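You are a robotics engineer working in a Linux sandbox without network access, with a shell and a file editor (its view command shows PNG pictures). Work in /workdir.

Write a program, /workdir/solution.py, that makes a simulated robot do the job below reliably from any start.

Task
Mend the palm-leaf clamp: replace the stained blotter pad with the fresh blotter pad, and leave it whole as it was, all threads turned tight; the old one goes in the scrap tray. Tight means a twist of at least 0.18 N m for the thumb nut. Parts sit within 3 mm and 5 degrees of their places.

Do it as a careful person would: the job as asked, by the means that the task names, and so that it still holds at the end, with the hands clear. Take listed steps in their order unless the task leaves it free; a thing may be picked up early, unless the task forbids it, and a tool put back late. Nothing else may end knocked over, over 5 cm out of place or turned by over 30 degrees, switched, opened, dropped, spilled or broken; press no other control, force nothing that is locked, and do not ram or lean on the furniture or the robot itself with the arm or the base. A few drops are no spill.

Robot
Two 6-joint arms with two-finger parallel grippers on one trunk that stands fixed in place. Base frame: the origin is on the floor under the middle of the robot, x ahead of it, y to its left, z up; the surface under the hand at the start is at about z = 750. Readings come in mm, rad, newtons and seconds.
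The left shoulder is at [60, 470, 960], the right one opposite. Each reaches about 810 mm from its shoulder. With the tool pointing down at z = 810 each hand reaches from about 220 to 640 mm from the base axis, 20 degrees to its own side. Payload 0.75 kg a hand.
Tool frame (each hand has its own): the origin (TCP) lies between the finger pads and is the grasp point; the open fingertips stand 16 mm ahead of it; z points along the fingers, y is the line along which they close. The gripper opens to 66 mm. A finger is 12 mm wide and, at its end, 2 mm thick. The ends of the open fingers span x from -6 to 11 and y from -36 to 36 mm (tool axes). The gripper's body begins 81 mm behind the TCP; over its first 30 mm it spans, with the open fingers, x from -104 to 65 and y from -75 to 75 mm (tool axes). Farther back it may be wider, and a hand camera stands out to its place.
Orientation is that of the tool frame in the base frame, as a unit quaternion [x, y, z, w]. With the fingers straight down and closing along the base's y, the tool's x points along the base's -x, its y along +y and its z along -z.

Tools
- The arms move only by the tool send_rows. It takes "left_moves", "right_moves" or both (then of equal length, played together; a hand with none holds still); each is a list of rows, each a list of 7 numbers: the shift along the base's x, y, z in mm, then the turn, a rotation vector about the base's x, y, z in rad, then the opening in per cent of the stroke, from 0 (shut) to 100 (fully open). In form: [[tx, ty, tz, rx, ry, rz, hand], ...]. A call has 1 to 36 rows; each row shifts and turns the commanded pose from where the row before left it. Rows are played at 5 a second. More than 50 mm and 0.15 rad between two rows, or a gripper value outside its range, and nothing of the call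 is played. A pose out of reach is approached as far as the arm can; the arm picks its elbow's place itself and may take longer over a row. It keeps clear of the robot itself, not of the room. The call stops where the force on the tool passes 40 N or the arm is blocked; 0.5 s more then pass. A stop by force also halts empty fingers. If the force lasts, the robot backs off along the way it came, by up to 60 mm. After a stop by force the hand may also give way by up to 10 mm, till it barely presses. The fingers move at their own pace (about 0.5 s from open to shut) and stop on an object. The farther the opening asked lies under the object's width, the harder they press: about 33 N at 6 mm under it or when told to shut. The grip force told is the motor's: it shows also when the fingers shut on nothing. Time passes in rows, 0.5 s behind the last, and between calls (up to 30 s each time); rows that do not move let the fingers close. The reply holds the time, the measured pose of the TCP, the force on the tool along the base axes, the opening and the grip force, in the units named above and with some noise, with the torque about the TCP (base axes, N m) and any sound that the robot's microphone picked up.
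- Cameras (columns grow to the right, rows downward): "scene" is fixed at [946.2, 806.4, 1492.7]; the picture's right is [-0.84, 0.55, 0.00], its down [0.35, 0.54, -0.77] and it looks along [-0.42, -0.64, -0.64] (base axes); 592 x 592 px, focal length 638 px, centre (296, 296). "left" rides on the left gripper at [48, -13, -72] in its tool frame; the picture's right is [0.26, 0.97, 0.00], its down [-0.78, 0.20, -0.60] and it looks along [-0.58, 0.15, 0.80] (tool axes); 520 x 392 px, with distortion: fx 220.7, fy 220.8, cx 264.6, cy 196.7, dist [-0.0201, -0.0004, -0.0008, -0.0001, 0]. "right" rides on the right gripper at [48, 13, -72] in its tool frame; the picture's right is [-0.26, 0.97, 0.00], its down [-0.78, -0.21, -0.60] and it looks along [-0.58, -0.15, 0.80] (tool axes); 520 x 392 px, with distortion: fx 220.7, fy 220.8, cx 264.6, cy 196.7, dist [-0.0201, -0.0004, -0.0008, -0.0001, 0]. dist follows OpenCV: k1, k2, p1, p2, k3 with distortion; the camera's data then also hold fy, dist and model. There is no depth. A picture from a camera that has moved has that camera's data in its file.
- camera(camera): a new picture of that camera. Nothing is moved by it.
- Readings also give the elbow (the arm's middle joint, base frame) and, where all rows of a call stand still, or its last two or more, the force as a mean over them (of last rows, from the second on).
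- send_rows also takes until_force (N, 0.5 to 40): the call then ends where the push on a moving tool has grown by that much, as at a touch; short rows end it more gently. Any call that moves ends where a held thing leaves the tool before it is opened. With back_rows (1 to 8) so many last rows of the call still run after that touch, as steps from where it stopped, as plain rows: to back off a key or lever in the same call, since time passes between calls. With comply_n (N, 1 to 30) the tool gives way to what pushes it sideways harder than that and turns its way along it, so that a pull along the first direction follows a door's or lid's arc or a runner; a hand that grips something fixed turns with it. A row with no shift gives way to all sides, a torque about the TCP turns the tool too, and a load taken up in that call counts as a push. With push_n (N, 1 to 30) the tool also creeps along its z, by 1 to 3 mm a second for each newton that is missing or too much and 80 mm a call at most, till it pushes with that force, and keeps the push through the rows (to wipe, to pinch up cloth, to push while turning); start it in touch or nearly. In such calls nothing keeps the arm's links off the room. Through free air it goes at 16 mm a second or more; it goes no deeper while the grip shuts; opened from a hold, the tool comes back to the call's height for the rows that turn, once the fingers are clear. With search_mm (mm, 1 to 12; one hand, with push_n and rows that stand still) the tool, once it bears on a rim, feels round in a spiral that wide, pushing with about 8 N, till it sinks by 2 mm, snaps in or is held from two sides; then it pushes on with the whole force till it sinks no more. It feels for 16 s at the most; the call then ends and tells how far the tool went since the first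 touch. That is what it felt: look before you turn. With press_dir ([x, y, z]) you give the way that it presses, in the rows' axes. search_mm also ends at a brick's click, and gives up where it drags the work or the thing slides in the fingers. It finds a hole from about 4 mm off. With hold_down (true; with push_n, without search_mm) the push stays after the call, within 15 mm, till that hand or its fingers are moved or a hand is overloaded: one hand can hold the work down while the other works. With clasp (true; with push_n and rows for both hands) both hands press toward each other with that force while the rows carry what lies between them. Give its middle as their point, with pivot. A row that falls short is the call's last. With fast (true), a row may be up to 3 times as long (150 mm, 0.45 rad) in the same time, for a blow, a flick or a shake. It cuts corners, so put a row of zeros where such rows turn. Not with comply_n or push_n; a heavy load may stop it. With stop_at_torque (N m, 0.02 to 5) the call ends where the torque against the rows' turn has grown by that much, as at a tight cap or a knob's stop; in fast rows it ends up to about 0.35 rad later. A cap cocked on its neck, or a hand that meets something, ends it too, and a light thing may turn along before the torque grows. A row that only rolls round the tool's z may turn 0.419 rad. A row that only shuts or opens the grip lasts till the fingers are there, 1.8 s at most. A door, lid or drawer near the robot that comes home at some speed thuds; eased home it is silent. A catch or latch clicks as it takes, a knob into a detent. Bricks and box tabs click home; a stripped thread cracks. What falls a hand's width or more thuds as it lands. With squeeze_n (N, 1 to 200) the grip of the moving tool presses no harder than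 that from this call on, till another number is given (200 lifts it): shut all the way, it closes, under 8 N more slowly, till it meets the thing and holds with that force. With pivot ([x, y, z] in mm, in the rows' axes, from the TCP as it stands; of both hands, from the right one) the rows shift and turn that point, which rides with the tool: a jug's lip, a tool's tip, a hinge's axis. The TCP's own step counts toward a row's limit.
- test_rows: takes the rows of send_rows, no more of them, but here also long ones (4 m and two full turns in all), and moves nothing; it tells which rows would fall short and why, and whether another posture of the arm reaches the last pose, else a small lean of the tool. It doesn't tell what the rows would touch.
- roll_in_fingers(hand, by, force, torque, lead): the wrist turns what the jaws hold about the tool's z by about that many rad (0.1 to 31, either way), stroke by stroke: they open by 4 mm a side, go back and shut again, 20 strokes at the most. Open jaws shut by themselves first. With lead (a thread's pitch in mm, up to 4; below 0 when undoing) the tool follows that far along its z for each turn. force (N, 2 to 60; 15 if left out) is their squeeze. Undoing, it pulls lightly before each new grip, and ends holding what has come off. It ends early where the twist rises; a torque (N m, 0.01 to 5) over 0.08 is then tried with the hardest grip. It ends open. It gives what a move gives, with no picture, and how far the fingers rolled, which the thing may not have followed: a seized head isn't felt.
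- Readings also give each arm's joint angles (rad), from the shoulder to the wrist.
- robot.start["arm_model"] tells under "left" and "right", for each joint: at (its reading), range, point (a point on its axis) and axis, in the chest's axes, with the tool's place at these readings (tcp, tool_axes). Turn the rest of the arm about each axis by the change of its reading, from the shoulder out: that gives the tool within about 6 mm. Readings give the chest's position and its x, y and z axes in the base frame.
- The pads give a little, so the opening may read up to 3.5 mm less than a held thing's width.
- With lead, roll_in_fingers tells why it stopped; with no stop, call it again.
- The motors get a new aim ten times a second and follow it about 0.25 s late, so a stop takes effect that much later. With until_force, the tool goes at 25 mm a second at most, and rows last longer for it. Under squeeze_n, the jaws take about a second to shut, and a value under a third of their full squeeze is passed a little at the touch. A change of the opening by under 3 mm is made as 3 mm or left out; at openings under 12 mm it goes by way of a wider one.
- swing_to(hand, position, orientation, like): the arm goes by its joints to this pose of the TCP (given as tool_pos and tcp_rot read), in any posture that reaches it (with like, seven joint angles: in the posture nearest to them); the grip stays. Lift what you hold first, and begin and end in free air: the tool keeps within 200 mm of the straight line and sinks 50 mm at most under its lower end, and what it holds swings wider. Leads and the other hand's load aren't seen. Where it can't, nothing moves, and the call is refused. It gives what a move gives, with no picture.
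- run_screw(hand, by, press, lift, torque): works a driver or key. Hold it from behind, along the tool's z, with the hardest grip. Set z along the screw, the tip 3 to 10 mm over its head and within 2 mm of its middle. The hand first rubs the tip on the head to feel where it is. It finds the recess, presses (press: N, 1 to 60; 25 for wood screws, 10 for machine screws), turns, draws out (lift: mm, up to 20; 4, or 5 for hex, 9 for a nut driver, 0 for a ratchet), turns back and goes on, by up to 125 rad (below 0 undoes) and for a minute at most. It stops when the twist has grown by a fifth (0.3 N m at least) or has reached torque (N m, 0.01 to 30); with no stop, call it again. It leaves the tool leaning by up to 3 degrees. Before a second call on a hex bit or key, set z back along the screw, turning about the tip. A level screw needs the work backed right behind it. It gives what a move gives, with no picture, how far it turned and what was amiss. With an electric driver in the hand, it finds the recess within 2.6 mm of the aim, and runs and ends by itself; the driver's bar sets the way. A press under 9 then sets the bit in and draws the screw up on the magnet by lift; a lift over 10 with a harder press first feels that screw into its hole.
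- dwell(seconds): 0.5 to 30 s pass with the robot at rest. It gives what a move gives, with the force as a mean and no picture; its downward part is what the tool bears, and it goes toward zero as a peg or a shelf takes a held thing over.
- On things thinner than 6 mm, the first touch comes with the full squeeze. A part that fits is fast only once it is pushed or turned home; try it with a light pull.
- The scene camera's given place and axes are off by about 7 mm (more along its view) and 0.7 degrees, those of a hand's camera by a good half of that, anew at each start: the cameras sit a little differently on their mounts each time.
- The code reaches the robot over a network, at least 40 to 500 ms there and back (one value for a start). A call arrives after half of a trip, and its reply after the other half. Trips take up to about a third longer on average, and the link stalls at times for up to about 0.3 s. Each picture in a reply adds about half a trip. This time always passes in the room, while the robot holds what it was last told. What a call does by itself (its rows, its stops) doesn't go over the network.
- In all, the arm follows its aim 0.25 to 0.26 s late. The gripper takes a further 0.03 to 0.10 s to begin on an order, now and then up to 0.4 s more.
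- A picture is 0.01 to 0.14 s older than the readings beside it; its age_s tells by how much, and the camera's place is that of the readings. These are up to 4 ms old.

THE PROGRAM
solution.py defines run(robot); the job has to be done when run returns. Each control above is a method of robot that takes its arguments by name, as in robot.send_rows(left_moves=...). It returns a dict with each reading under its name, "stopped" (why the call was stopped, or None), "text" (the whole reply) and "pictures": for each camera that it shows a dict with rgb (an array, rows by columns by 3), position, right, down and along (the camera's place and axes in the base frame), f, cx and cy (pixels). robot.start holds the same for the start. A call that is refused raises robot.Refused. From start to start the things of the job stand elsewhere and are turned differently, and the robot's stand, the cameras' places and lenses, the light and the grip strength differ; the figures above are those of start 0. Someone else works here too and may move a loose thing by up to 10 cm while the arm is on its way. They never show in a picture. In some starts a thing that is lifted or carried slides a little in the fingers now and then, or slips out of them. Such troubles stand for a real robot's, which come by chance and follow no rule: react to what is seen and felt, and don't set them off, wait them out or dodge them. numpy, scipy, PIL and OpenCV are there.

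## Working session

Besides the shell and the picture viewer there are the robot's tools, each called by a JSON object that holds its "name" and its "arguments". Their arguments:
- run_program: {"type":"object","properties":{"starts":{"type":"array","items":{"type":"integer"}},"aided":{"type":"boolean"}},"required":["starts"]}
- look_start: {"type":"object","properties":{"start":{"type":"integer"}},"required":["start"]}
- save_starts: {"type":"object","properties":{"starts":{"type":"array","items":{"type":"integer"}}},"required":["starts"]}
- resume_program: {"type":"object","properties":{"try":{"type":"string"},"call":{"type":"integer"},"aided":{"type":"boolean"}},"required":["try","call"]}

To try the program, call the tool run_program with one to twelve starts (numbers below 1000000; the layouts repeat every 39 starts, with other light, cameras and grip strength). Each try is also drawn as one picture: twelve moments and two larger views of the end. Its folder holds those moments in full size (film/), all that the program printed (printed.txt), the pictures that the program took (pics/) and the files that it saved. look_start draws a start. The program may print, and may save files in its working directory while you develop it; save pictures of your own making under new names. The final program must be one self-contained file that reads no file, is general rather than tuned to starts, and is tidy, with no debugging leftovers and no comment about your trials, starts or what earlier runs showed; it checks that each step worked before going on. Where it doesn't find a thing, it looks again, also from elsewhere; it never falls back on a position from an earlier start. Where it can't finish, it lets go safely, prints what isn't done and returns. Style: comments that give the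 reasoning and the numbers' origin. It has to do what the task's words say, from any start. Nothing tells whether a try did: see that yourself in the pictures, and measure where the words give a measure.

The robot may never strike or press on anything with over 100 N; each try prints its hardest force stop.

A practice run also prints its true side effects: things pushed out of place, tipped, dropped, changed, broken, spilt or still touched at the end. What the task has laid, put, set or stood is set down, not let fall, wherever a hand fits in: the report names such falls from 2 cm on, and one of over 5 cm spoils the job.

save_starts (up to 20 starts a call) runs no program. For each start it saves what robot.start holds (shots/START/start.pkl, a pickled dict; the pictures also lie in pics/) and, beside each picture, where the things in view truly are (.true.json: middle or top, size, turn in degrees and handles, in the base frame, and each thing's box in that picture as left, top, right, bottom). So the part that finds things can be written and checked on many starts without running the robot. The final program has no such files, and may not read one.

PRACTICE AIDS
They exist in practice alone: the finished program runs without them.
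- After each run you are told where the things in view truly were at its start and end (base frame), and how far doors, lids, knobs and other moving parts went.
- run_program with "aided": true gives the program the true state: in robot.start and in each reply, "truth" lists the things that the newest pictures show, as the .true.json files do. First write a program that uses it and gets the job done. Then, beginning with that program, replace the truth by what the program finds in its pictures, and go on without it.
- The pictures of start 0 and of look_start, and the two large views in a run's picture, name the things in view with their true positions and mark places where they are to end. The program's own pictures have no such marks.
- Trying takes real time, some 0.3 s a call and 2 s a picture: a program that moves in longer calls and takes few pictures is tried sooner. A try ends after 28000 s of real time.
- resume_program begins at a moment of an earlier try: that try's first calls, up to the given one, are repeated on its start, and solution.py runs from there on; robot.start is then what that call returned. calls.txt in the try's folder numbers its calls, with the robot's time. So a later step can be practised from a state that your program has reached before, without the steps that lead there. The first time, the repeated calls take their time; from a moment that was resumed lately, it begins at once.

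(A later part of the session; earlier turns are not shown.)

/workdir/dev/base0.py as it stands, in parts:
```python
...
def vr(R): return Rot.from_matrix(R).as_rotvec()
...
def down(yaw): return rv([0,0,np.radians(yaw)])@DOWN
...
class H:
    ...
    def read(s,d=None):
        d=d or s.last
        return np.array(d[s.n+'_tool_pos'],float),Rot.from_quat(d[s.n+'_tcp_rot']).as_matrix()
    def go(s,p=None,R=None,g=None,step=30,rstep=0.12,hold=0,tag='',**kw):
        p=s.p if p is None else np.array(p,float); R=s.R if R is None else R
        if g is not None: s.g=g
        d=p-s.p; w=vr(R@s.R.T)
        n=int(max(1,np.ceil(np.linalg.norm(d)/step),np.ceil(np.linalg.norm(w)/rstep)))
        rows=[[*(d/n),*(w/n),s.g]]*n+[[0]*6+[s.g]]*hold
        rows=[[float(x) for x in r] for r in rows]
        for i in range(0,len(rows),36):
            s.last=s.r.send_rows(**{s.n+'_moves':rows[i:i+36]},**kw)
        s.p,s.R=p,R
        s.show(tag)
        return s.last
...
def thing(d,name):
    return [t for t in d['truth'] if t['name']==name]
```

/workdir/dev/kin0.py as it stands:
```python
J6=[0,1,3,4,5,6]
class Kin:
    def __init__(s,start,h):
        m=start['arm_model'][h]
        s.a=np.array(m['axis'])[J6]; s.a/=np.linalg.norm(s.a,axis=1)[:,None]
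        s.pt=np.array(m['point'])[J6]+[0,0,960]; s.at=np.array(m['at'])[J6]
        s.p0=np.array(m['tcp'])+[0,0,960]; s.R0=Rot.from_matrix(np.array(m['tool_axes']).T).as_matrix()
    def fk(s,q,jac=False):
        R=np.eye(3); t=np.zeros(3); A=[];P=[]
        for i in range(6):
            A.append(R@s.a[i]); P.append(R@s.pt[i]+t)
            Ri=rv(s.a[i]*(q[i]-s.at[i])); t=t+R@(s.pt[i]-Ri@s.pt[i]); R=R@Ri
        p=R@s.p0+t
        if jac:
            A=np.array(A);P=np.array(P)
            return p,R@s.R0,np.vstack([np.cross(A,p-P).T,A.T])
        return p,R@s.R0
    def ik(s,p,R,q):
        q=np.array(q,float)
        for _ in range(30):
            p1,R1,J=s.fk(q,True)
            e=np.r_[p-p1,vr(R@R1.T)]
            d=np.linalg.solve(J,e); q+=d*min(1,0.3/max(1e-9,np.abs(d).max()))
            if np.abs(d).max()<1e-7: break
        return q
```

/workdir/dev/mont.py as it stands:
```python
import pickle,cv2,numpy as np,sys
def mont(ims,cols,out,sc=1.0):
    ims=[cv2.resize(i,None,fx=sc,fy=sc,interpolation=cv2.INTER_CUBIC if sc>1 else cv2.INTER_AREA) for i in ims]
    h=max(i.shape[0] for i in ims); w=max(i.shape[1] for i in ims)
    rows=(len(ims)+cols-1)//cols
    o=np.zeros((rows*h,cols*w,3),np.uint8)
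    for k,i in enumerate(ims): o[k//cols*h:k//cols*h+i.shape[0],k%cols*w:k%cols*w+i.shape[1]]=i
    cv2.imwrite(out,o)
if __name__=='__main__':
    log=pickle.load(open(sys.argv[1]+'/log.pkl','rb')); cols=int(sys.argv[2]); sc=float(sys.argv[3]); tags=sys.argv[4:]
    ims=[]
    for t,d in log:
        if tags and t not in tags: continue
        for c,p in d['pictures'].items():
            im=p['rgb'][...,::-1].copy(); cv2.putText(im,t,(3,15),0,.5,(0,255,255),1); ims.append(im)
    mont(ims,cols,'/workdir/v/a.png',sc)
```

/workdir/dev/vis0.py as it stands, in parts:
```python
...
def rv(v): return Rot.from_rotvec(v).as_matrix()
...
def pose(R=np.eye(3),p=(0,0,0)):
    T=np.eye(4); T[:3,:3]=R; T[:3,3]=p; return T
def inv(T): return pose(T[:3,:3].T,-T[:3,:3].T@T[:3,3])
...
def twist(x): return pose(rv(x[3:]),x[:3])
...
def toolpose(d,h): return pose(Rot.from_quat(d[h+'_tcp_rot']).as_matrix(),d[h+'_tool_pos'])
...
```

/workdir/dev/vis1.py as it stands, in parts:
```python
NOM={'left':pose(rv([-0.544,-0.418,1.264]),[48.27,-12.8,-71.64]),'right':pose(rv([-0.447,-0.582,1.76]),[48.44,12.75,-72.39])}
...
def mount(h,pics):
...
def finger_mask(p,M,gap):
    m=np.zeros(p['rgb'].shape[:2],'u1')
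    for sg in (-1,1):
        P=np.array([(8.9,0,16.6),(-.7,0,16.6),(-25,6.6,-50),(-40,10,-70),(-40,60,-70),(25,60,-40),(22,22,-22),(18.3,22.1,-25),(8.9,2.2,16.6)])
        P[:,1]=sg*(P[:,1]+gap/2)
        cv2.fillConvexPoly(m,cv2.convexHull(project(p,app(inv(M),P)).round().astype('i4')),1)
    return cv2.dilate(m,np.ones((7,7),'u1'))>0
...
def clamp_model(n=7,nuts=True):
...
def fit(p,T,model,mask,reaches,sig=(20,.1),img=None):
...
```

```bash
cd /workdir
cat > dev/e3.py <<'E'
def run(robot):
    L=H(robot,'left')
    bed=np.array(thing(robot.start,'clamp bed')[0]['centre']); bed[2]=750
    K=Kin(robot.start,'left')
    L.go(bed+[-30,20,260],down(0)); L.go(bed+[0,10,180],down(-90))
    q0=K.ik(L.p,L.R,np.array(L.last['left_joint angles'])[J6])
    def play(qs):
        rows=[]
        for q in qs:
            p,R=K.fk(q); rows.append([float(x) for x in [*(p-L.p),*vr(R@L.R.T),100]]); L.p,L.R=p,R
        L.last=robot.send_rows(left_moves=rows)
        qm=np.array(L.last['left_joint angles'])[J6]
        return K.ik(*L.read(),qm)
    rng=np.random.default_rng(0)
    d=np.array([.004,.014,.010,.006,.006,.006])
    b=np.array([.015,.045,.03,.025,.025,.025])*[1,-1,1,1,-1,1]
    M={'fast+':[b,b,0*b],'fast-':[-b,-b,0*b],'slow+':[b,b,.75*b,.5*b,.25*b,0*b],'slow-':[-b,-b,-.75*b,-.5*b,-.25*b,0*b],
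       'ease+':[b,b,.5*b,.25*b,.12*b,.06*b,.03*b,0*b],
       'vslow+':[b,b]+[b*k for k in np.linspace(.6,0,13)],
       'dith':[d*k for k in [3,-2.6,2.2,-1.9,1.6,-1.4,1.2,-1,.8,-.6,.4,0]],
       'dith2':[d*k for k in np.repeat([2.4,-2,1.6,-1.3,1.1,-.9,.7,-.5,.3,0],2)],
       'dith3':[d*k*(-1)**i for i,k in enumerate(np.linspace(3,0,30))]}
    np.set_printoptions(precision=1,suppress=True,linewidth=200)
    for name,path in M.items():
        E=[];X=[];C=[]
        for i in range(10):
            q=q0+rng.uniform(-.012,.012,6)
            qm=play([q+x for x in path]); E.append(qm-q); X.append(L.read()[0]-L.p)
            if i<3:
                p=L.read()[0]; L.last=robot.dwell(seconds=2); C.append(L.read()[0]-p)
        print(name,'mean',np.mean(E,0)*1e3,'std',np.std(E,0)*1e3,'tcp std',np.std(X,0),'creep',np.mean(C,0))
    for j in [1,2,4]:
        q=q0.copy(); play([q+b,q+b,q]); o=[]
        for k in range(24):
            q[j]-=np.sign(b[j])*.001; o.append(play([q])[j]-q0[j])
        print(j,np.array(o)*1e3)
E
cat dev/base0.py dev/kin0.py dev/e3.py | sed 's/^        s.show(tag)/        pass/' > solution.py
```

```text
(no output)
```

{"name": "run_program", "arguments": {"starts": [0], "aided": true}}

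```text
start 0: the program crashed; ended at 196 s after 81 calls; force stops 0; side effects: none; picture: runs/005_start0/film.png
truly, at the start (base frame, mm): blotter pad middle [410.0, 65.0, 770.0], turned -90.0 degrees; dark leaf bundle middle [410.0, 65.0, 781.0], turned -90.0 degrees; fresh blotter pad middle [494.0, -174.0, 755.0], turned -91.0 degrees; pale leaf bundle middle [410.0, 65.0, 804.0], turned -90.0 degrees; blotter pad middle [410.0, 65.0, 816.0], turned -90.0 degrees; clamp board middle [410.0, 65.0, 829.0], turned -90.0 degrees; thumb nut middle [410.0, 130.0, 845.0], turned -90.0 degrees; thumb nut middle [410.0, 0.0, 845.0], turned -90.0 degrees; stained blotter pad middle [410.0, 65.0, 793.0], turned -90.0 degrees; scrap top [380.0, -275.0, 754.0], turned -90.0 degrees; clamp bed middle [410.0, 65.0, 797.0], turned -90.0 degrees; leaflet middle [428.0, 453.0, 883.0], turned -91.0 degrees; scrap tray middle [380.0, -275.0, 761.0], turned -90.0 degrees; fanned book middle [680.0, -12.0, 853.0], turned -71.0 degrees; toppled book middle [718.0, 175.0, 765.0], turned -174.0 degrees
truly, at the end (base frame, mm): blotter pad middle [410.0, 65.0, 770.0], turned -90.0 degrees; dark leaf bundle middle [410.0, 65.0, 781.0], turned -90.0 degrees; fresh blotter pad middle [494.0, -174.0, 755.0], turned -91.0 degrees; pale leaf bundle middle [410.0, 65.0, 804.0], turned -90.0 degrees; blotter pad middle [410.0, 65.0, 816.0], turned -90.0 degrees; clamp board middle [410.0, 65.0, 829.0], turned -90.0 degrees; thumb nut middle [410.0, 130.0, 845.0], turned -90.0 degrees; thumb nut middle [410.0, 0.0, 845.0], turned -90.0 degrees; stained blotter pad middle [410.0, 65.0, 793.0], turned -90.0 degrees; scrap top [380.0, -275.0, 754.0], turned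 -90.0 degrees; clamp bed middle [410.0, 65.0, 797.0], turned -90.0 degrees; fanned book middle [680.0, -12.0, 853.0], turned -71.0 degrees; scrap tray middle [380.0, -275.0, 761.0], turned -90.0 degrees; toppled book middle [718.0, 175.0, 765.0], turned -174.0 degrees; leaflet middle [428.0, 453.0, 883.0], turned -91.0 degrees
fast+ mean [-6.7 -0.4  0.7 21.  13.2 -3.8] std [ 1.5  5.8 10.5  1.2  6.5  2. ] tcp std [0.6 1.2 0.5] creep [ 0.5  0.2 -0.1]
fast- mean [ -8.2  35.9 -19.5  14.3  23.3 -12.1] std [1.8 2.7 4.2 2.1 4.4 2.1] tcp std [0.6 0.7 0.3] creep [-0.5 -0.   0.3]
slow+ mean [-6.8  2.3 -4.7 22.9 15.1 -5.9] std [1.2 2.5 4.1 1.7 2.8 2.8] tcp std [0.4 0.6 0.4] creep [ 0.5  0.  -0.2]
slow- mean [ -9.4  35.  -19.   15.   25.4 -11.8] std [1.4 2.7 4.6 1.5 4.5 2.2] tcp std [0.6 0.6 0.8] creep [-0.3 -0.1  1. ]
ease+ mean [-4.4  3.5 -9.5 20.9 18.6 -4.5] std [1.6 2.5 4.3 2.  3.5 3.3] tcp std [0.6 0.6 0.3] creep [ 0.4  0.3 -0.1]
vslow+ mean [-4.1 -2.4 -9.3 23.3 22.  -9.1] std [0.9 5.5 6.  1.  4.  2.9] tcp std [0.5 0.5 1.6] creep [0.3 0.1 0. ]
Traceback (most recent call last):
  File "solution.py", line 90, in run
    qm=play([q+x for x in path]); E.append(qm-q); X.append(L.read()[0]-L.p)
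  File "solution.py", line 73, in play
    L.last=robot.send_rows(left_moves=rows)
           ~~~~~~~~~~~~~~~^^^^^^^^^^^^^^^^^
Refused: row 2 steps farther than a row can; nothing moved
```

```bash
cd /workdir
cat > dev/arm1.py <<'E'
J6=[0,1,3,4,5,6]
DOWN=np.diag([-1.,1,-1])
def down(yaw): return rv([0,0,np.radians(yaw)])@DOWN
LOG=[]
def save(): pickle.dump(LOG,open('log.pkl','wb'))
def thing(d,name): return [t for t in d['truth'] if t['name']==name]
np.set_printoptions(precision=2,suppress=True,linewidth=200)
class Hand:
    def __init__(s,robot,n):
        s.r=robot; s.n=n; s.last=robot.start; s.K=Kin(robot.start,n); s.g=100
        s.cmd=s.read(); s.e=np.zeros(6); s.bias=np.array([0,.018,-.011,0,0,0]); s.M=NOM[n]
        s.delta=np.array([.0015,.016,.008,.0035,.005,.003])
    def read(s): return toolpose(s.last,s.n)
    def gap(s): return s.last[s.n+'_finger_gap']
    def q(s):
        T=s.read(); return s.K.ik(T[:3,3],T[:3,:3],np.array(s.last[s.n+'_joint angles'])[J6])
    def true(s):
        T=s.read(); return pose(rv(s.e[3:])@T[:3,:3],T[:3,3]+s.e[:3])
    def unt(s,T): return pose(rv(-s.e[3:])@T[:3,:3],T[:3,3]-s.e[:3])
    def play(s,Ts,g=None,step=25,rstep=.12,**kw):
        rows=[]
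        if g is not None: s.g=g
        for T in Ts:
            d=T[:3,3]-s.cmd[:3,3]; w=vr(T[:3,:3]@s.cmd[:3,:3].T)
            n=int(max(1,np.ceil(np.linalg.norm(d)/step),np.ceil(np.linalg.norm(w)/rstep)))
            rows+=[[float(x) for x in [*(d/n),*(w/n),s.g]]]*n; s.cmd=T
        for i in range(0,len(rows),36): s.last=s.r.send_rows(**{s.n+'_moves':rows[i:i+36]},**kw)
        if s.last['stopped']: print('STOPPED',s.last['stopped'])
    def grip(s,g,**kw): s.play([s.cmd],g,**kw)
    def go(s,p,R): s.play([s.unt(pose(R,p))])
    def shift(s,d,**kw): s.play([pose(p=d)@s.cmd],**kw)
    def settle(s,T,tol=.7,tries=5,back=1.):
        Tr=s.unt(T); q=s.K.ik(Tr[:3,3],Tr[:3,:3],s.q())
        dq=np.linalg.solve(s.K.fk(q,True)[2],[0,0,-1,0,0,0]); dr=np.where(np.abs(dq)>1e-4,np.sign(dq),1)
        b=np.array([.008,.045,.025,.014,.02,.014])*dr*back
        for k in range(tries):
            qc=q-s.bias+s.delta*dr
            s.play([pose(*s.K.fk(qc-b*f)[::-1]) for f in (1,1,.7,.4,.2,0)])
            e=s.q()-q; s.bias+=e*(1 if k==0 else .6)
            err=s.read()[:3,3]-Tr[:3,3]; er=np.degrees(vr(s.read()[:3,:3]@Tr[:3,:3].T))
            print('  settle',err,er)
            if np.linalg.norm(err[:2])<tol and abs(err[2])<1.5 and np.abs(er).max()<.6: break
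    def pic(s,tag,cam=None):
        d=s.r.camera(camera=cam or s.n); p=d['pictures'][cam or s.n]
        LOG.append((tag,dict(pictures=d['pictures'],truth=d.get('truth'),last={k:v for k,v in s.last.items() if k not in('truth','text')},M=s.M,true=s.true(),hand=s.n)))
        s.truth=d.get('truth'); return p
    def calib(s,p): s.M,x,r=mount(s.n,[(p,s.gap())]); print('mount',x,r)
    def anchor(s,W,model,tag='anchor'):
        p=s.pic(tag); mask=finger_mask(p,s.M,s.gap()); rng=np.random.default_rng(0); best=None
        for k in range(8):
            T,info=fit(p,inv(s.true()@twist(rng.normal(size=6)*[2,2,2,.015,.015,.015]*(k>0))@s.M)@W,model,mask,[7,4,2.5,2],sig=(5,.03))
            if best is None or info['good']>best[1]['good']: best=T,info
            if info['good']>.8: break
        t=W@inv(best[0])@inv(s.M); Tt=s.read()
        s.e=np.r_[t[:3,3]-Tt[:3,3],vr(t[:3,:3]@Tt[:3,:3].T)]; print('anchor',s.e[:3],np.degrees(s.e[3:]),best[1]['good'])
    def show(s,tag=''):
        L=s.last; T=s.true()
        print(tag,'t',L['t'],'true',T[:3,3],'z',T[:3,2],'err',s.read()[:3,3]-s.cmd[:3,3],'F',L[s.n+'_ft_force'],'M',L[s.n+'_moment'],'gap',s.gap(),L[s.n+'_grip_force'],'q6',L[s.n+'_joint angles'][6])
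    def tell(s,*names):
        for t in s.truth:
            if t['name'] in names: print('   ',t['name'],t['centre'],t['yaw'],t['tilt'])
E
cat > dev/e4.py <<'E'
def run(robot):
    try: main(robot)
    finally: save()
def main(robot):
    L=Hand(robot,'left')
    bed=np.array(thing(robot.start,'clamp bed')[0]['centre']); bed[2]=750
    W=pose(rv([0,0,np.pi/2]),bed); full=clamp_model()
    L.go(bed+[-30,20,260],down(0)); L.go(bed+[0,30,180],down(-90)); L.calib(L.pic('cal')); L.anchor(W,full)
    L.settle(pose(down(-90),bed+[0,65,135])); L.anchor(W,full)
    L.settle(pose(down(-90),bed+[0,65,111]),back=.7); L.pic('atnut'); L.show('at nut')
    L.grip(0); L.show('gripped'); L.pic('gripped'); L.tell('thumb nut','clamp bed')
    for i in range(8):
        L.last=robot.roll_in_fingers(hand='left',by=-6.28,lead=-1,force=20); print([l for l in L.last['text'].split('\n') if not l.startswith(('left_','right_','chest'))]); L.show('rolled')
        L.pic(f'roll{i}'); L.tell('thumb nut','clamp bed')
        if L.gap()<30: break
    L.cmd=L.read(); L.g=0
    L.shift([0,0,45]); L.show('up'); L.pic('up'); L.tell('thumb nut')
    L.shift([-40,0,0]); L.pic('side'); L.pic('scene','scene')
E
cat dev/vis0.py dev/vis1.py dev/kin0.py dev/arm1.py dev/e4.py > solution.py; sed -i 's/^J6=.*/J6=[0,1,3,4,5,6]/' solution.py
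```

```text
(no output)
```

{"name": "run_program", "arguments": {"starts": [0], "aided": true}}

```text
start 0: the program ran to its end; ended at 92 s after 23 calls; force stops 0; side effects: none; picture: runs/006_start0/film.png
truly, at the start (base frame, mm): blotter pad middle [410.0, 65.0, 770.0], turned -90.0 degrees; dark leaf bundle middle [410.0, 65.0, 781.0], turned -90.0 degrees; fresh blotter pad middle [494.0, -174.0, 755.0], turned -91.0 degrees; pale leaf bundle middle [410.0, 65.0, 804.0], turned -90.0 degrees; blotter pad middle [410.0, 65.0, 816.0], turned -90.0 degrees; clamp board middle [410.0, 65.0, 829.0], turned -90.0 degrees; thumb nut middle [410.0, 130.0, 845.0], turned -90.0 degrees; thumb nut middle [410.0, 0.0, 845.0], turned -90.0 degrees; stained blotter pad middle [410.0, 65.0, 793.0], turned -90.0 degrees; scrap top [380.0, -275.0, 754.0], turned -90.0 degrees; clamp bed middle [410.0, 65.0, 797.0], turned -90.0 degrees; leaflet middle [428.0, 453.0, 883.0], turned -91.0 degrees; scrap tray middle [380.0, -275.0, 761.0], turned -90.0 degrees; fanned book middle [680.0, -12.0, 853.0], turned -71.0 degrees; toppled book middle [718.0, 175.0, 765.0], turned -174.0 degrees
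truly, at the end (base frame, mm): blotter pad middle [405.0, 67.0, 770.0], turned -88.0 degrees; dark leaf bundle middle [405.0, 67.0, 781.0], turned -88.0 degrees; fresh blotter pad middle [494.0, -174.0, 755.0], turned -91.0 degrees; pale leaf bundle middle [405.0, 67.0, 804.0], turned -88.0 degrees; blotter pad middle [405.0, 67.0, 816.0], turned -88.0 degrees; clamp board middle [405.0, 67.0, 829.0], turned -88.0 degrees; thumb nut middle [403.0, 132.0, 845.0], turned 115.0 degrees; thumb nut middle [408.0, 2.0, 845.0], turned -88.0 degrees; stained blotter pad middle [405.0, 67.0, 793.0], turned -88.0 degrees; scrap top [380.0, -275.0, 754.0], turned -90.0 degrees; clamp bed middle [405.0, 67.0, 797.0], turned -88.0 degrees; fanned book middle [680.0, -12.0, 853.0], turned -71.0 degrees; leaflet middle [428.0, 453.0, 883.0], turned -91.0 degrees; scrap tray middle [380.0, -275.0, 761.0], turned -90.0 degrees; toppled book middle [718.0, 175.0, 765.0], turned -174.0 degrees
mount [-3.18  1.01  5.13 -0.    0.    0.  ] 0.0605697464801433
anchor [1.2  1.56 0.54] [ 0.98  0.65 -0.85] 0.8949771689497716
  settle [-4.4   2.66  0.44] [-0.16  1.62  0.27]
  settle [ 0.4   1.16 -1.76] [-0.15  0.16 -0.2 ]
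  settle [ 0.8  -0.84  0.04] [ 0.34 -0.16 -0.2 ]
  settle [-0.6   0.76  0.64] [ 0.18 -0.   -0.2 ]
  settle [0.   0.06 0.64] [-0.23  0.08  0.28]
anchor [ 0.94  2.12 -0.33] [ 0.97  0.57 -0.87] 0.9421487603305785
  settle [-1.36  0.82  0.27] [-0.25 -0.   -0.06]
  settle [ 1.04 -0.28 -0.63] [ 0.08 -0.16 -0.05]
  settle [ 0.34 -0.08  0.07] [ 0.08  0.   -0.06]
at nut t 25.4 true [410.34 129.92 861.07] z [-0.  0. -1.] err [0.14 1.63 4.37] F [0.8, -1.0, 4.0] M [0.17, 0.08, -0.02] gap 66.0 0.1 q6 -0.785
gripped t 27.5 true [410.04 129.82 860.07] z [-0.  0. -1.] err [-0.16  1.53  3.37] F [-3.5, 2.4, 4.1] M [-0.22, -0.14, 0.0] gap 27.1 33.0 q6 -0.785
    thumb nut [410.0, 130.0, 845.0] -90.0 0
    thumb nut [410.0, 0.0, 845.0] -90.0 0
    clamp bed [410.0, 65.0, 797.0] -90.0 0
['t: 85.6', 'fingers rolled: -3.089', 'strokes: 6', 'stopped: the arm has no room for the strokes']
rolled t 85.6 true [409.44 130.42 857.47] z [-0.03  0.01 -1.  ] err [-0.76  2.13  0.77] F [-2.9, 2.1, -0.2] M [0.0, -0.37, -0.05] gap 27.4 18.0 q6 3.058
    thumb nut [410.0, 130.0, 845.0] 87.0 0
    thumb nut [410.0, 0.0, 845.0] -90.0 0
    clamp bed [410.0, 65.0, 797.0] -90.0 0
STOPPED stopped in row 2 (left hand): the held thing left the tool; the commanded pose is now the measured one
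up t 88.2 true [409.94 133.52 893.37] z [-0.05  0.02 -1.  ] err [ 0.5  3.1 -9.1] F [-3.3, 3.4, -1.5] M [-0.21, -0.14, -0.01] gap 0.0 23.9 q6 3.058
    thumb nut [403.0, 132.0, 845.0] 115.0 0
    thumb nut [408.0, 2.0, 845.0] -88.0 0
```

```bash
cd /workdir; python dev/mont.py runs/006_start0 3 1.1 atnut gripped roll0; cp v/a.png v/b.png; python - <<'E'
import cv2,numpy as np
a=cv2.imread('/workdir/v/b.png'); b=cv2.imread('/workdir/runs/006_start0/film.png'); print(b.shape)
b=cv2.resize(b,(a.shape[1],int(b.shape[0]*a.shape[1]/b.shape[1])),interpolation=cv2.INTER_AREA)
cv2.imwrite('/workdir/v/a.png',np.vstack([a,b]))
E
ls runs/006_start0/film
```

```text
(1000, 1280, 3)
00_0s.png
01_5s.png
02_5s.png
03_11s.png
04_18s.png
05_18s.png
06_25s.png
07_25s.png
08_86s.png
09_91s.png
10_91s.png
11_92s.png
```

View /workdir/v/a.png

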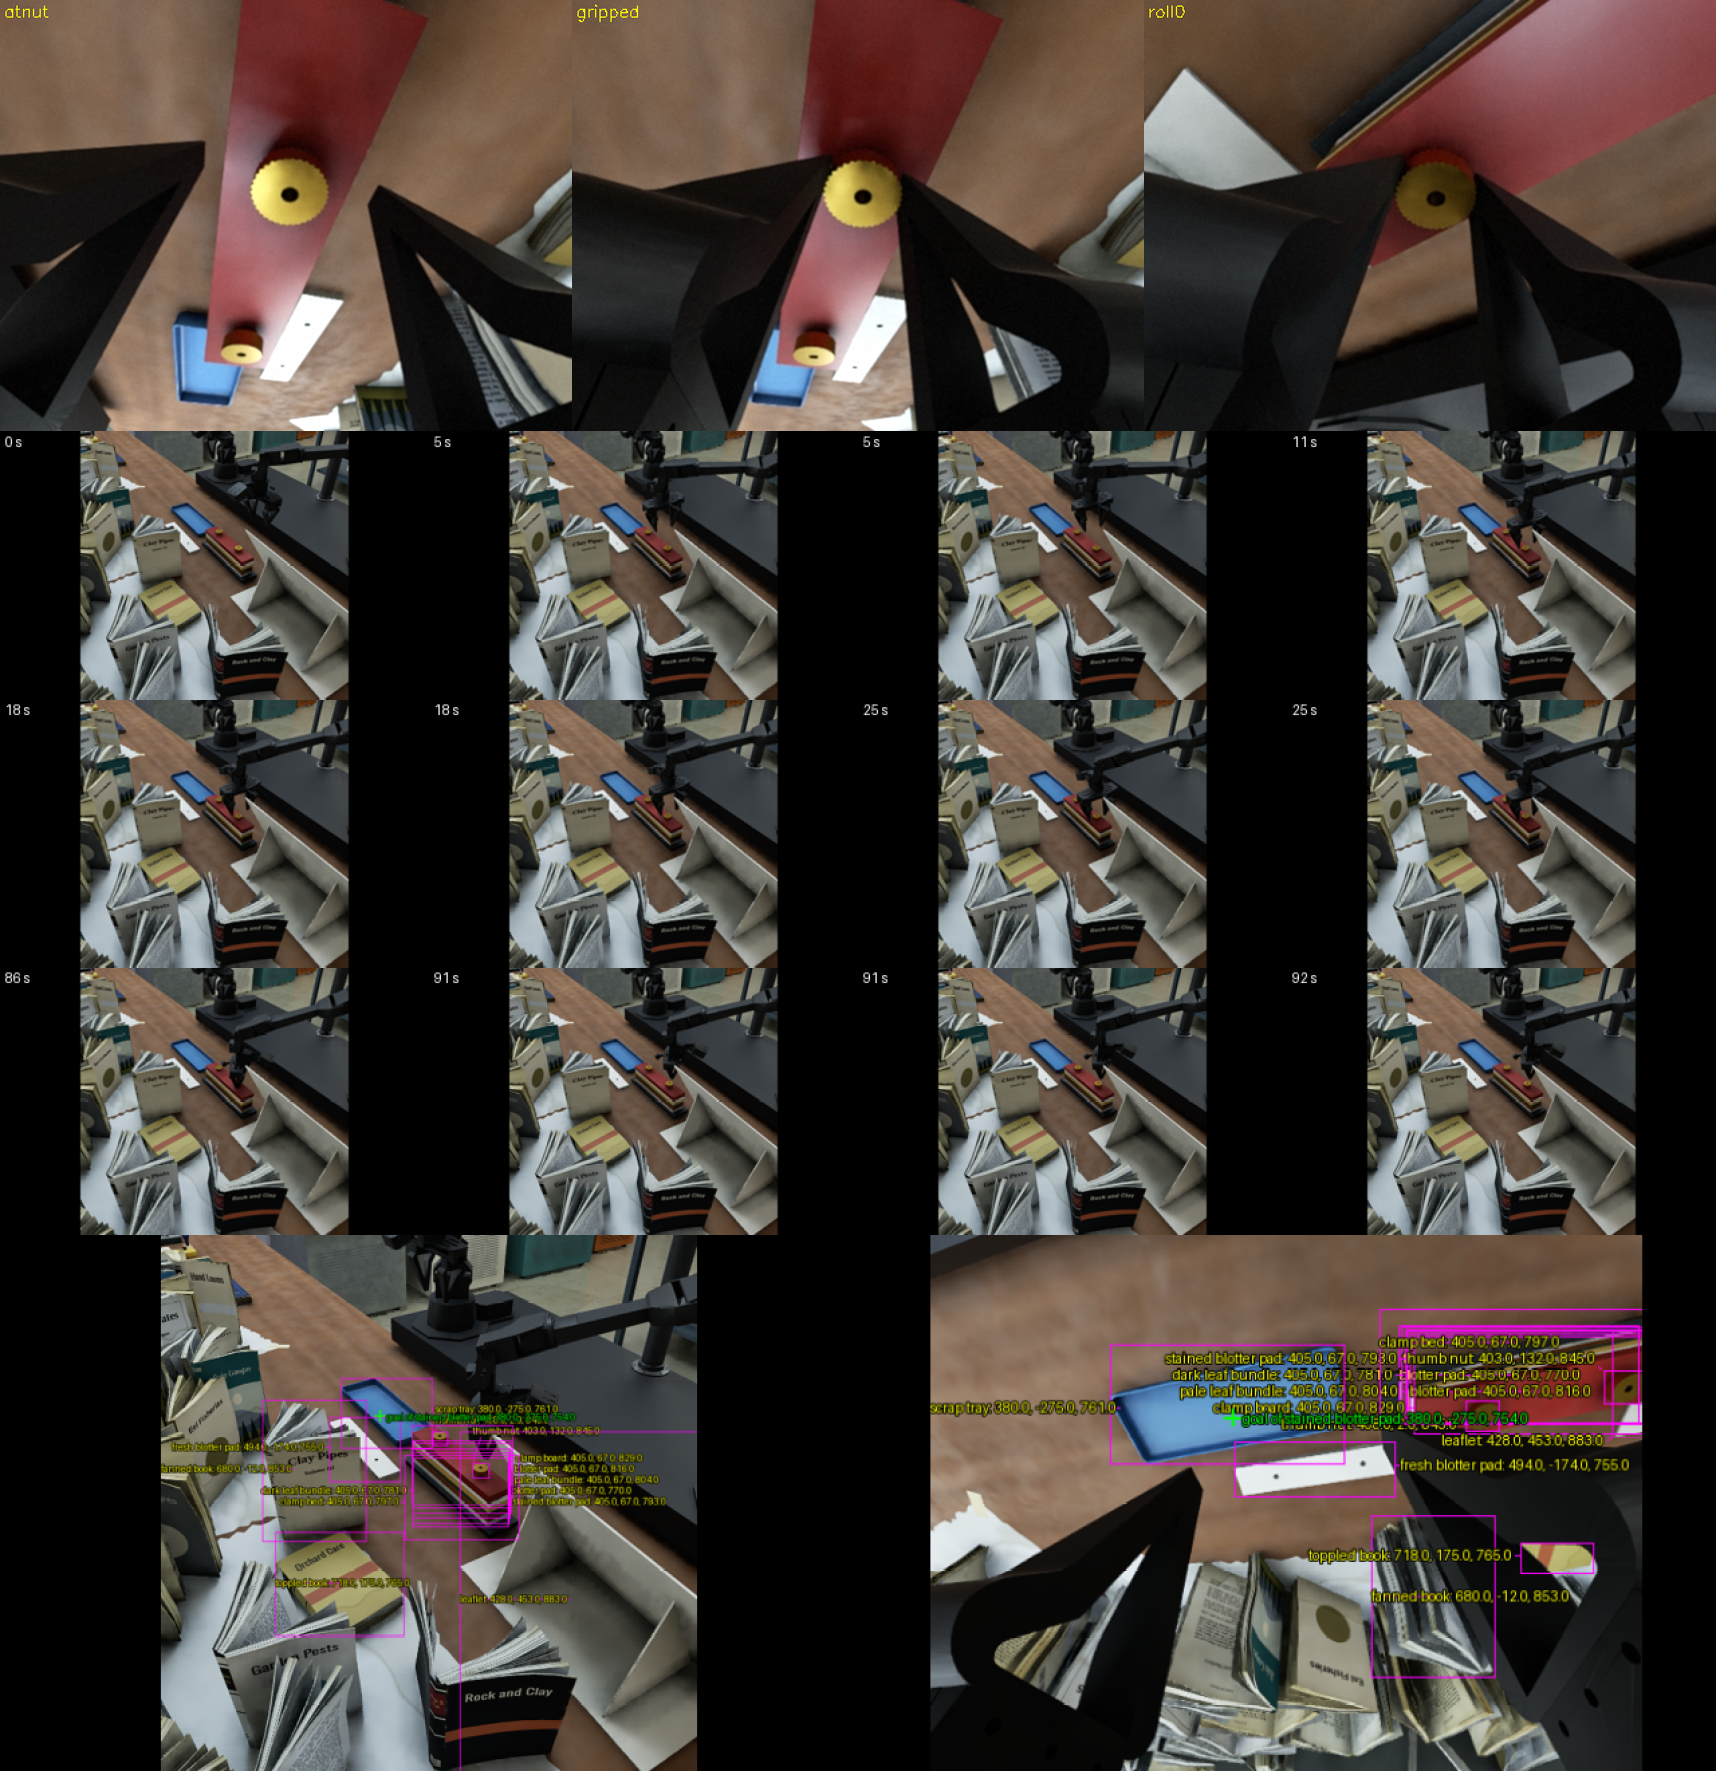

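```bash
cd /workdir
python - <<'E'
import pickle,numpy as np
print(np.abs([[pickle.load(open(f'/workdir/shots/{s}/start.pkl','rb'))[h+'_tcp_rot'] for h in ('left','right')] for s in range(39)]).max(0))
E
sed -i 's/s.cmd=s.read(); s.e=/s.cmd=pose(DOWN,s.read()[:3,3]); s.e=/' dev/arm1.py
python - <<'E'
s=open('/workdir/dev/arm1.py').read()
s=s.replace("if s.last['stopped']: print('STOPPED',s.last['stopped'])","""if s.last['stopped']: print('STOPPED',s.last['stopped']); s.cmd=s.read()
    def roll(s,a,**kw): s.play([s.cmd@pose(rv([0,0,-a]))],rstep=.4,**kw)""")
open('/workdir/dev/arm1.py','w').write(s)
E
cat > dev/e4.py <<'E'
def run(robot):
    try: main(robot)
    finally: save()
def main(robot):
    L=Hand(robot,'left')
    print(robot.test_rows(left_moves=[[0,0,1,0,0,0,100],[400,0,0,0,0,0,100]])['text'])
    bed=np.array(thing(robot.start,'clamp bed')[0]['centre']); bed[2]=750
    W=pose(rv([0,0,np.pi/2]),bed); full=clamp_model()
    L.go(bed+[-30,20,260],down(0)); L.go(bed+[0,30,180],down(-90)); L.calib(L.pic('cal')); L.anchor(W,full)
    L.settle(pose(down(-90),bed+[0,65,135])); L.anchor(W,full)
    L.settle(pose(down(-90),bed+[0,65,111]),back=.7); L.show('at nut')
    L.grip(55); L.roll(-np.pi/2); L.shift([0,0,10])
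    for i in range(20):
        L.grip(30); L.roll(np.pi); L.show('turned'); z=L.read()[2,3]
        L.shift([0,0,14]); L.show('  pulled'); L.pic(f'roll{i}'); L.tell('thumb nut','clamp bed')
        if L.read()[2,3]>z+3.5: break
        L.shift([0,0,-14]); L.grip(55); L.roll(-np.pi)
    L.roll(-np.pi/2)
    L.shift([0,0,30]); L.show('up'); L.pic('up'); L.tell('thumb nut')
    L.shift([0,-40,0]); L.pic('side');L.shift([-40,0,-10]); L.pic('side2'); L.pic('scene','scene')
E
cat dev/vis0.py dev/vis1.py dev/kin0.py dev/arm1.py dev/e4.py > solution.py
```

```text
[[0.004 1.    0.01  0.011]
 [0.003 1.    0.008 0.007]]
```

{"name": "run_program", "arguments": {"starts": [0], "aided": true}}

```text
start 0: the program ran to its end; ended at 52 s after 35 calls; force stops 0; side effects: none; picture: runs/007_start0/film.png
truly, at the start (base frame, mm): blotter pad middle [410.0, 65.0, 770.0], turned -90.0 degrees; dark leaf bundle middle [410.0, 65.0, 781.0], turned -90.0 degrees; fresh blotter pad middle [494.0, -174.0, 755.0], turned -91.0 degrees; pale leaf bundle middle [410.0, 65.0, 804.0], turned -90.0 degrees; blotter pad middle [410.0, 65.0, 816.0], turned -90.0 degrees; clamp board middle [410.0, 65.0, 829.0], turned -90.0 degrees; thumb nut middle [410.0, 130.0, 845.0], turned -90.0 degrees; thumb nut middle [410.0, 0.0, 845.0], turned -90.0 degrees; stained blotter pad middle [410.0, 65.0, 793.0], turned -90.0 degrees; scrap top [380.0, -275.0, 754.0], turned -90.0 degrees; clamp bed middle [410.0, 65.0, 797.0], turned -90.0 degrees; leaflet middle [428.0, 453.0, 883.0], turned -91.0 degrees; scrap tray middle [380.0, -275.0, 761.0], turned -90.0 degrees; fanned book middle [680.0, -12.0, 853.0], turned -71.0 degrees; toppled book middle [718.0, 175.0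, 765.0], turned -174.0 degrees
truly, at the end (base frame, mm): blotter pad middle [403.0, 67.0, 770.0], turned -87.0 degrees; dark leaf bundle middle [403.0, 67.0, 781.0], turned -87.0 degrees; fresh blotter pad middle [494.0, -174.0, 755.0], turned -91.0 degrees; pale leaf bundle middle [403.0, 67.0, 804.0], turned -87.0 degrees; blotter pad middle [403.0, 67.0, 816.0], turned -87.0 degrees; clamp board middle [403.0, 67.0, 829.0], turned -87.0 degrees; thumb nut middle [400.0, 132.0, 845.0], turned 41.0 degrees; thumb nut middle [407.0, 2.0, 845.0], turned -87.0 degrees; stained blotter pad middle [403.0, 67.0, 793.0], turned -87.0 degrees; scrap top [380.0, -275.0, 754.0], turned -90.0 degrees; clamp bed middle [403.0, 67.0, 797.0], turned -87.0 degrees; fanned book middle [680.0, -12.0, 853.0], turned -71.0 degrees; scrap tray middle [380.0, -275.0, 761.0], turned -90.0 degrees; leaflet middle [428.0, 453.0, 883.0], turned -91.0 degrees; toppled book middle [718.0, 175.0, 765.0], turned -174.0 degrees
left hand would fall short: row 2 (row 2: the arm is stretched; short by 237.0 mm and 0.0 rad; no clear posture reaches the last pose from here)
mount [-3.19  1.02  5.13 -0.    0.    0.  ] 0.0619962087037593
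anchor [2.1  1.71 0.7 ] [ 1.03  1.   -0.75] 0.8960573476702509
  settle [-3.5   2.81  0.5 ] [0.53 1.33 0.05]
  settle [ 0.    1.01 -0.5 ] [-0.03 -0.22 -0.1 ]
  settle [-0.2  -0.89 -1.6 ] [-0.03  0.11  0.06]
  settle [-0.9   1.11  0.1 ] [ 0.05  0.03 -0.1 ]
  settle [ 0.1  -0.19 -0.4 ] [ 0.13  0.11 -0.1 ]
anchor [1.13 2.07 0.36] [ 0.91  0.63 -0.81] 0.946058091286307
  settle [-0.57  0.27  2.06] [-0.06 -0.18  0.  ]
  settle [ 0.13 -0.63 -1.14] [ 0.02 -0.1   0.16]
at nut t 23.5 true [410.13 129.37 859.86] z [ 0.  0. -1.] err [-0.02  0.66  4.26] F [0.8, -0.3, 2.6] M [0.15, 0.2, 0.01] gap 66.0 0.0 q6 -0.782
turned t 32.1 true [411.63 130.97 860.46] z [-0.    0.01 -1.  ] err [ 1.48  2.26 -5.14] F [6.5, -4.4, 0.2] M [-0.53, -0.11, -0.02] gap 27.1 32.8 q6 0.782
  pulled t 33.2 true [403.83 131.07 861.56] z [-0.02  0.03 -1.  ] err [ -6.32   2.36 -18.04] F [0.2, -3.2, -14.2] M [-0.37, -0.26, 0.04] gap 27.1 32.6 q6 0.791
    thumb nut [400.0, 132.0, 845.0] 89.0 0
    thumb nut [407.0, 2.0, 845.0] -87.0 0
    clamp bed [404.0, 67.0, 797.0] -87.0 0
STOPPED stopped in row 4 (left hand): the held thing left the tool; the commanded pose is now the measured one
turned t 41.7 true [414.43 137.27 863.26] z [-0.01  0.02 -1.  ] err [0. 0. 0.] F [2.5, -2.6, 2.2] M [0.24, 0.15, -0.01] gap 20.1 0.0 q6 -1.71
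  pulled t 42.8 true [412.53 139.87 867.06] z [-0.02  0.04 -1.  ] err [ -1.9   2.6 -10.2] F [-0.6, -0.3, -4.4] M [-0.17, -0.17, 0.02] gap 20.1 0.0 q6 -1.71
    thumb nut [400.0, 132.0, 845.0] 37.0 0
    thumb nut [407.0, 2.0, 845.0] -87.0 0
    clamp bed [403.0, 67.0, 797.0] -87.0 0
up t 46.4 true [412.83 139.77 896.06] z [-0.05  0.04 -1.  ] err [ -1.6   2.5 -11.2] F [1.4, -1.2, -4.9] M [-0.12, -0.19, -0.01] gap 20.1 0.0 q6 -3.056
    thumb nut [400.0, 132.0, 845.0] 41.0 0
    thumb nut [407.0, 2.0, 845.0] -87.0 0
```

```bash
cd /workdir; cat > dev/an4.py <<'E'
exec(open('dev/base0.py').read()); exec(open('dev/kin0.py').read())
np.set_printoptions(linewidth=200,suppress=True,precision=3)
for run in ['004_start0','004_start1']:
  log=dict(pickle.load(open(f'runs/{run}/log.pkl','rb')))
  for h in ['left','right']:
    K=Kin(log['start'],h); R0=Rot.from_quat(log['start'][h+'_tcp_rot']).as_matrix()
    E=[];TA=[];Q=[]
    for r in log['rec']:
        if r['hand']!=h: continue
        l=r['last']; qm=np.array(l[h+'_joint angles'])[J6]
        qc=K.ik(r['cmd'][0],r['cmd'][1]@R0.T@DOWN,qm)
        J=K.fk(qm,True)[2]; J[:3]/=1000
        E.append(qm-qc); TA.append(J.T@np.r_[l[h+'_ft_force'],l[h+'_moment']]); Q.append(qm)
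    E=np.array(E);TA=np.array(TA)
    print(run,h)
    for j in range(6):
        k,c=np.polyfit(TA[:,j],E[:,j],1); print('  j',j,'K',round(1/k,1),'zero at',round(c*1e3,1),'res mrad',round(np.std(E[:,j]-k*TA[:,j]-c)*1e3,1),'tau range',np.percentile(TA[:,j],[2,50,98]),'err',np.percentile(E[:,j],[2,50,98])*1e3)
E
python dev/an4.py
```

```text
004_start0 left
  j 0 K 1232.6 zero at -1.6 res mrad 1.8 tau range [-0.505  0.018  0.576] err [-5.477 -1.527  2.487]
  j 1 K 248.2 zero at 12.6 res mrad 8.0 tau range [-1.496  0.035  1.699] err [-5.155 12.686 34.615]
  j 2 K 779.3 zero at -13.6 res mrad 4.0 tau range [-3.204  0.095  3.019] err [-23.848 -13.087  -4.099]
  j 3 K 178.9 zero at 3.0 res mrad 3.2 tau range [-0.189  0.009  0.249] err [-7.102  3.109 10.099]
  j 4 K 5092.0 zero at 23.2 res mrad 4.1 tau range [-2.452  0.172  2.154] err [13.833 22.515 31.398]
  j 5 K 52.5 zero at -5.7 res mrad 3.2 tau range [-0.046  0.002  0.043] err [-13.743  -5.682   2.303]
004_start0 right
  j 0 K 529.9 zero at -0.8 res mrad 1.8 tau range [-0.519 -0.053  0.403] err [-4.314 -1.247  2.801]
  j 1 K 331.4 zero at 3.5 res mrad 12.5 tau range [-1.447 -0.028  1.667] err [-9.087 -1.835 27.407]
  j 2 K 259.1 zero at -1.8 res mrad 6.3 tau range [-2.995 -0.522  3.07 ] err [-19.356  -2.286  19.11 ]
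  j 3 K 55.4 zero at 0.8 res mrad 5.9 tau range [-0.33  -0.084  0.114] err [-8.339 -3.396 11.716]
  j 4 K -304.2 zero at 14.5 res mrad 7.0 tau range [-2.113  0.05   2.069] err [-1.477 14.679 28.634]
  j 5 K -20.6 zero at -5.2 res mrad 4.0 tau range [-0.073 -0.011  0.051] err [-14.049  -5.751   2.987]
004_start1 left
  j 0 K -2175.0 zero at -1.0 res mrad 2.1 tau range [-0.512  0.029  0.489] err [-4.029 -2.021  4.945]
  j 1 K 343.9 zero at 10.4 res mrad 9.5 tau range [-1.537  0.114  1.557] err [-14.339  11.333  34.338]
  j 2 K 572.6 zero at -13.0 res mrad 6.0 tau range [-3.086  0.136  3.232] err [-29.88  -12.062  -0.075]
  j 3 K 128.3 zero at 3.5 res mrad 4.0 tau range [-0.258 -0.003  0.234] err [-10.841   3.5    12.363]
  j 4 K -1359.8 zero at 24.7 res mrad 4.9 tau range [-2.4    0.122  2.06 ] err [12.736 24.213 33.213]
  j 5 K 18.9 zero at -4.7 res mrad 3.5 tau range [-0.046 -0.003  0.043] err [-10.89   -5.448   4.576]
004_start1 right
  j 0 K -2343.1 zero at -1.5 res mrad 2.6 tau range [-0.462  0.085  0.475] err [-4.32  -3.059  2.912]
  j 1 K -587.7 zero at 7.8 res mrad 11.8 tau range [-1.516 -0.138  1.758] err [-4.565  3.321 31.184]
  j 2 K 298.2 zero at -7.9 res mrad 4.4 tau range [-3.631 -0.199  3.638] err [-21.828  -6.703  11.125]
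  j 3 K 45.8 zero at 0.0 res mrad 3.8 tau range [-0.176  0.012  0.126] err [-6.028 -1.396  7.882]
  j 4 K -301.0 zero at 18.7 res mrad 5.5 tau range [-2.685  0.081  2.57 ] err [ 4.571 15.227 31.424]
  j 5 K -15.3 zero at -1.8 res mrad 5.9 tau range [-0.036  0.001  0.05 ] err [-12.408  -2.712   9.562]
```

```bash
cd /workdir
sed -i 's/s.bias=np.array(\[0,.018,-.011,0,0,0\])/s.bias=np.array([-.001,.012,-.011,.002,.02,-.005])/' dev/arm1.py
python - <<'E'
s=open('/workdir/dev/arm1.py').read()
s=s.replace("    def pic(s,","""    def neutral(s):
        s.play([pose(*s.K.fk(s.q()-s.bias)[::-1])])
    def pic(s,""")
open('/workdir/dev/arm1.py','w').write(s)
E
cat > dev/e4.py <<'E'
def run(robot):
    try: main(robot)
    finally: save()
def main(robot):
    L=Hand(robot,'left')
    bed=np.array(thing(robot.start,'clamp bed')[0]['centre']); bed[2]=750
    W=pose(rv([0,0,np.pi/2]),bed); full=clamp_model()
    L.go(bed+[-30,20,260],down(0)); L.go(bed+[0,30,180],down(-90)); L.calib(L.pic('cal')); L.anchor(W,full)
    L.settle(pose(down(-90),bed+[0,65,135])); L.anchor(W,full)
    L.settle(pose(down(-90),bed+[0,65,111]),back=.7); L.show('at nut'); L.neutral()
    L.grip(58); L.roll(-np.pi/2)
    for i in range(16):
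        L.grip(30); L.roll(np.pi); L.show('turned')
        L.grip(58); L.pic(f'roll{i}'); print([(t['centre'],t['yaw'],t['tilt']) for t in L.truth if t['name'] in('thumb nut','clamp bed')])
        L.roll(-np.pi)
E
cat dev/vis0.py dev/vis1.py dev/kin0.py dev/arm1.py dev/e4.py > solution.py
```

```text
(no output)
```

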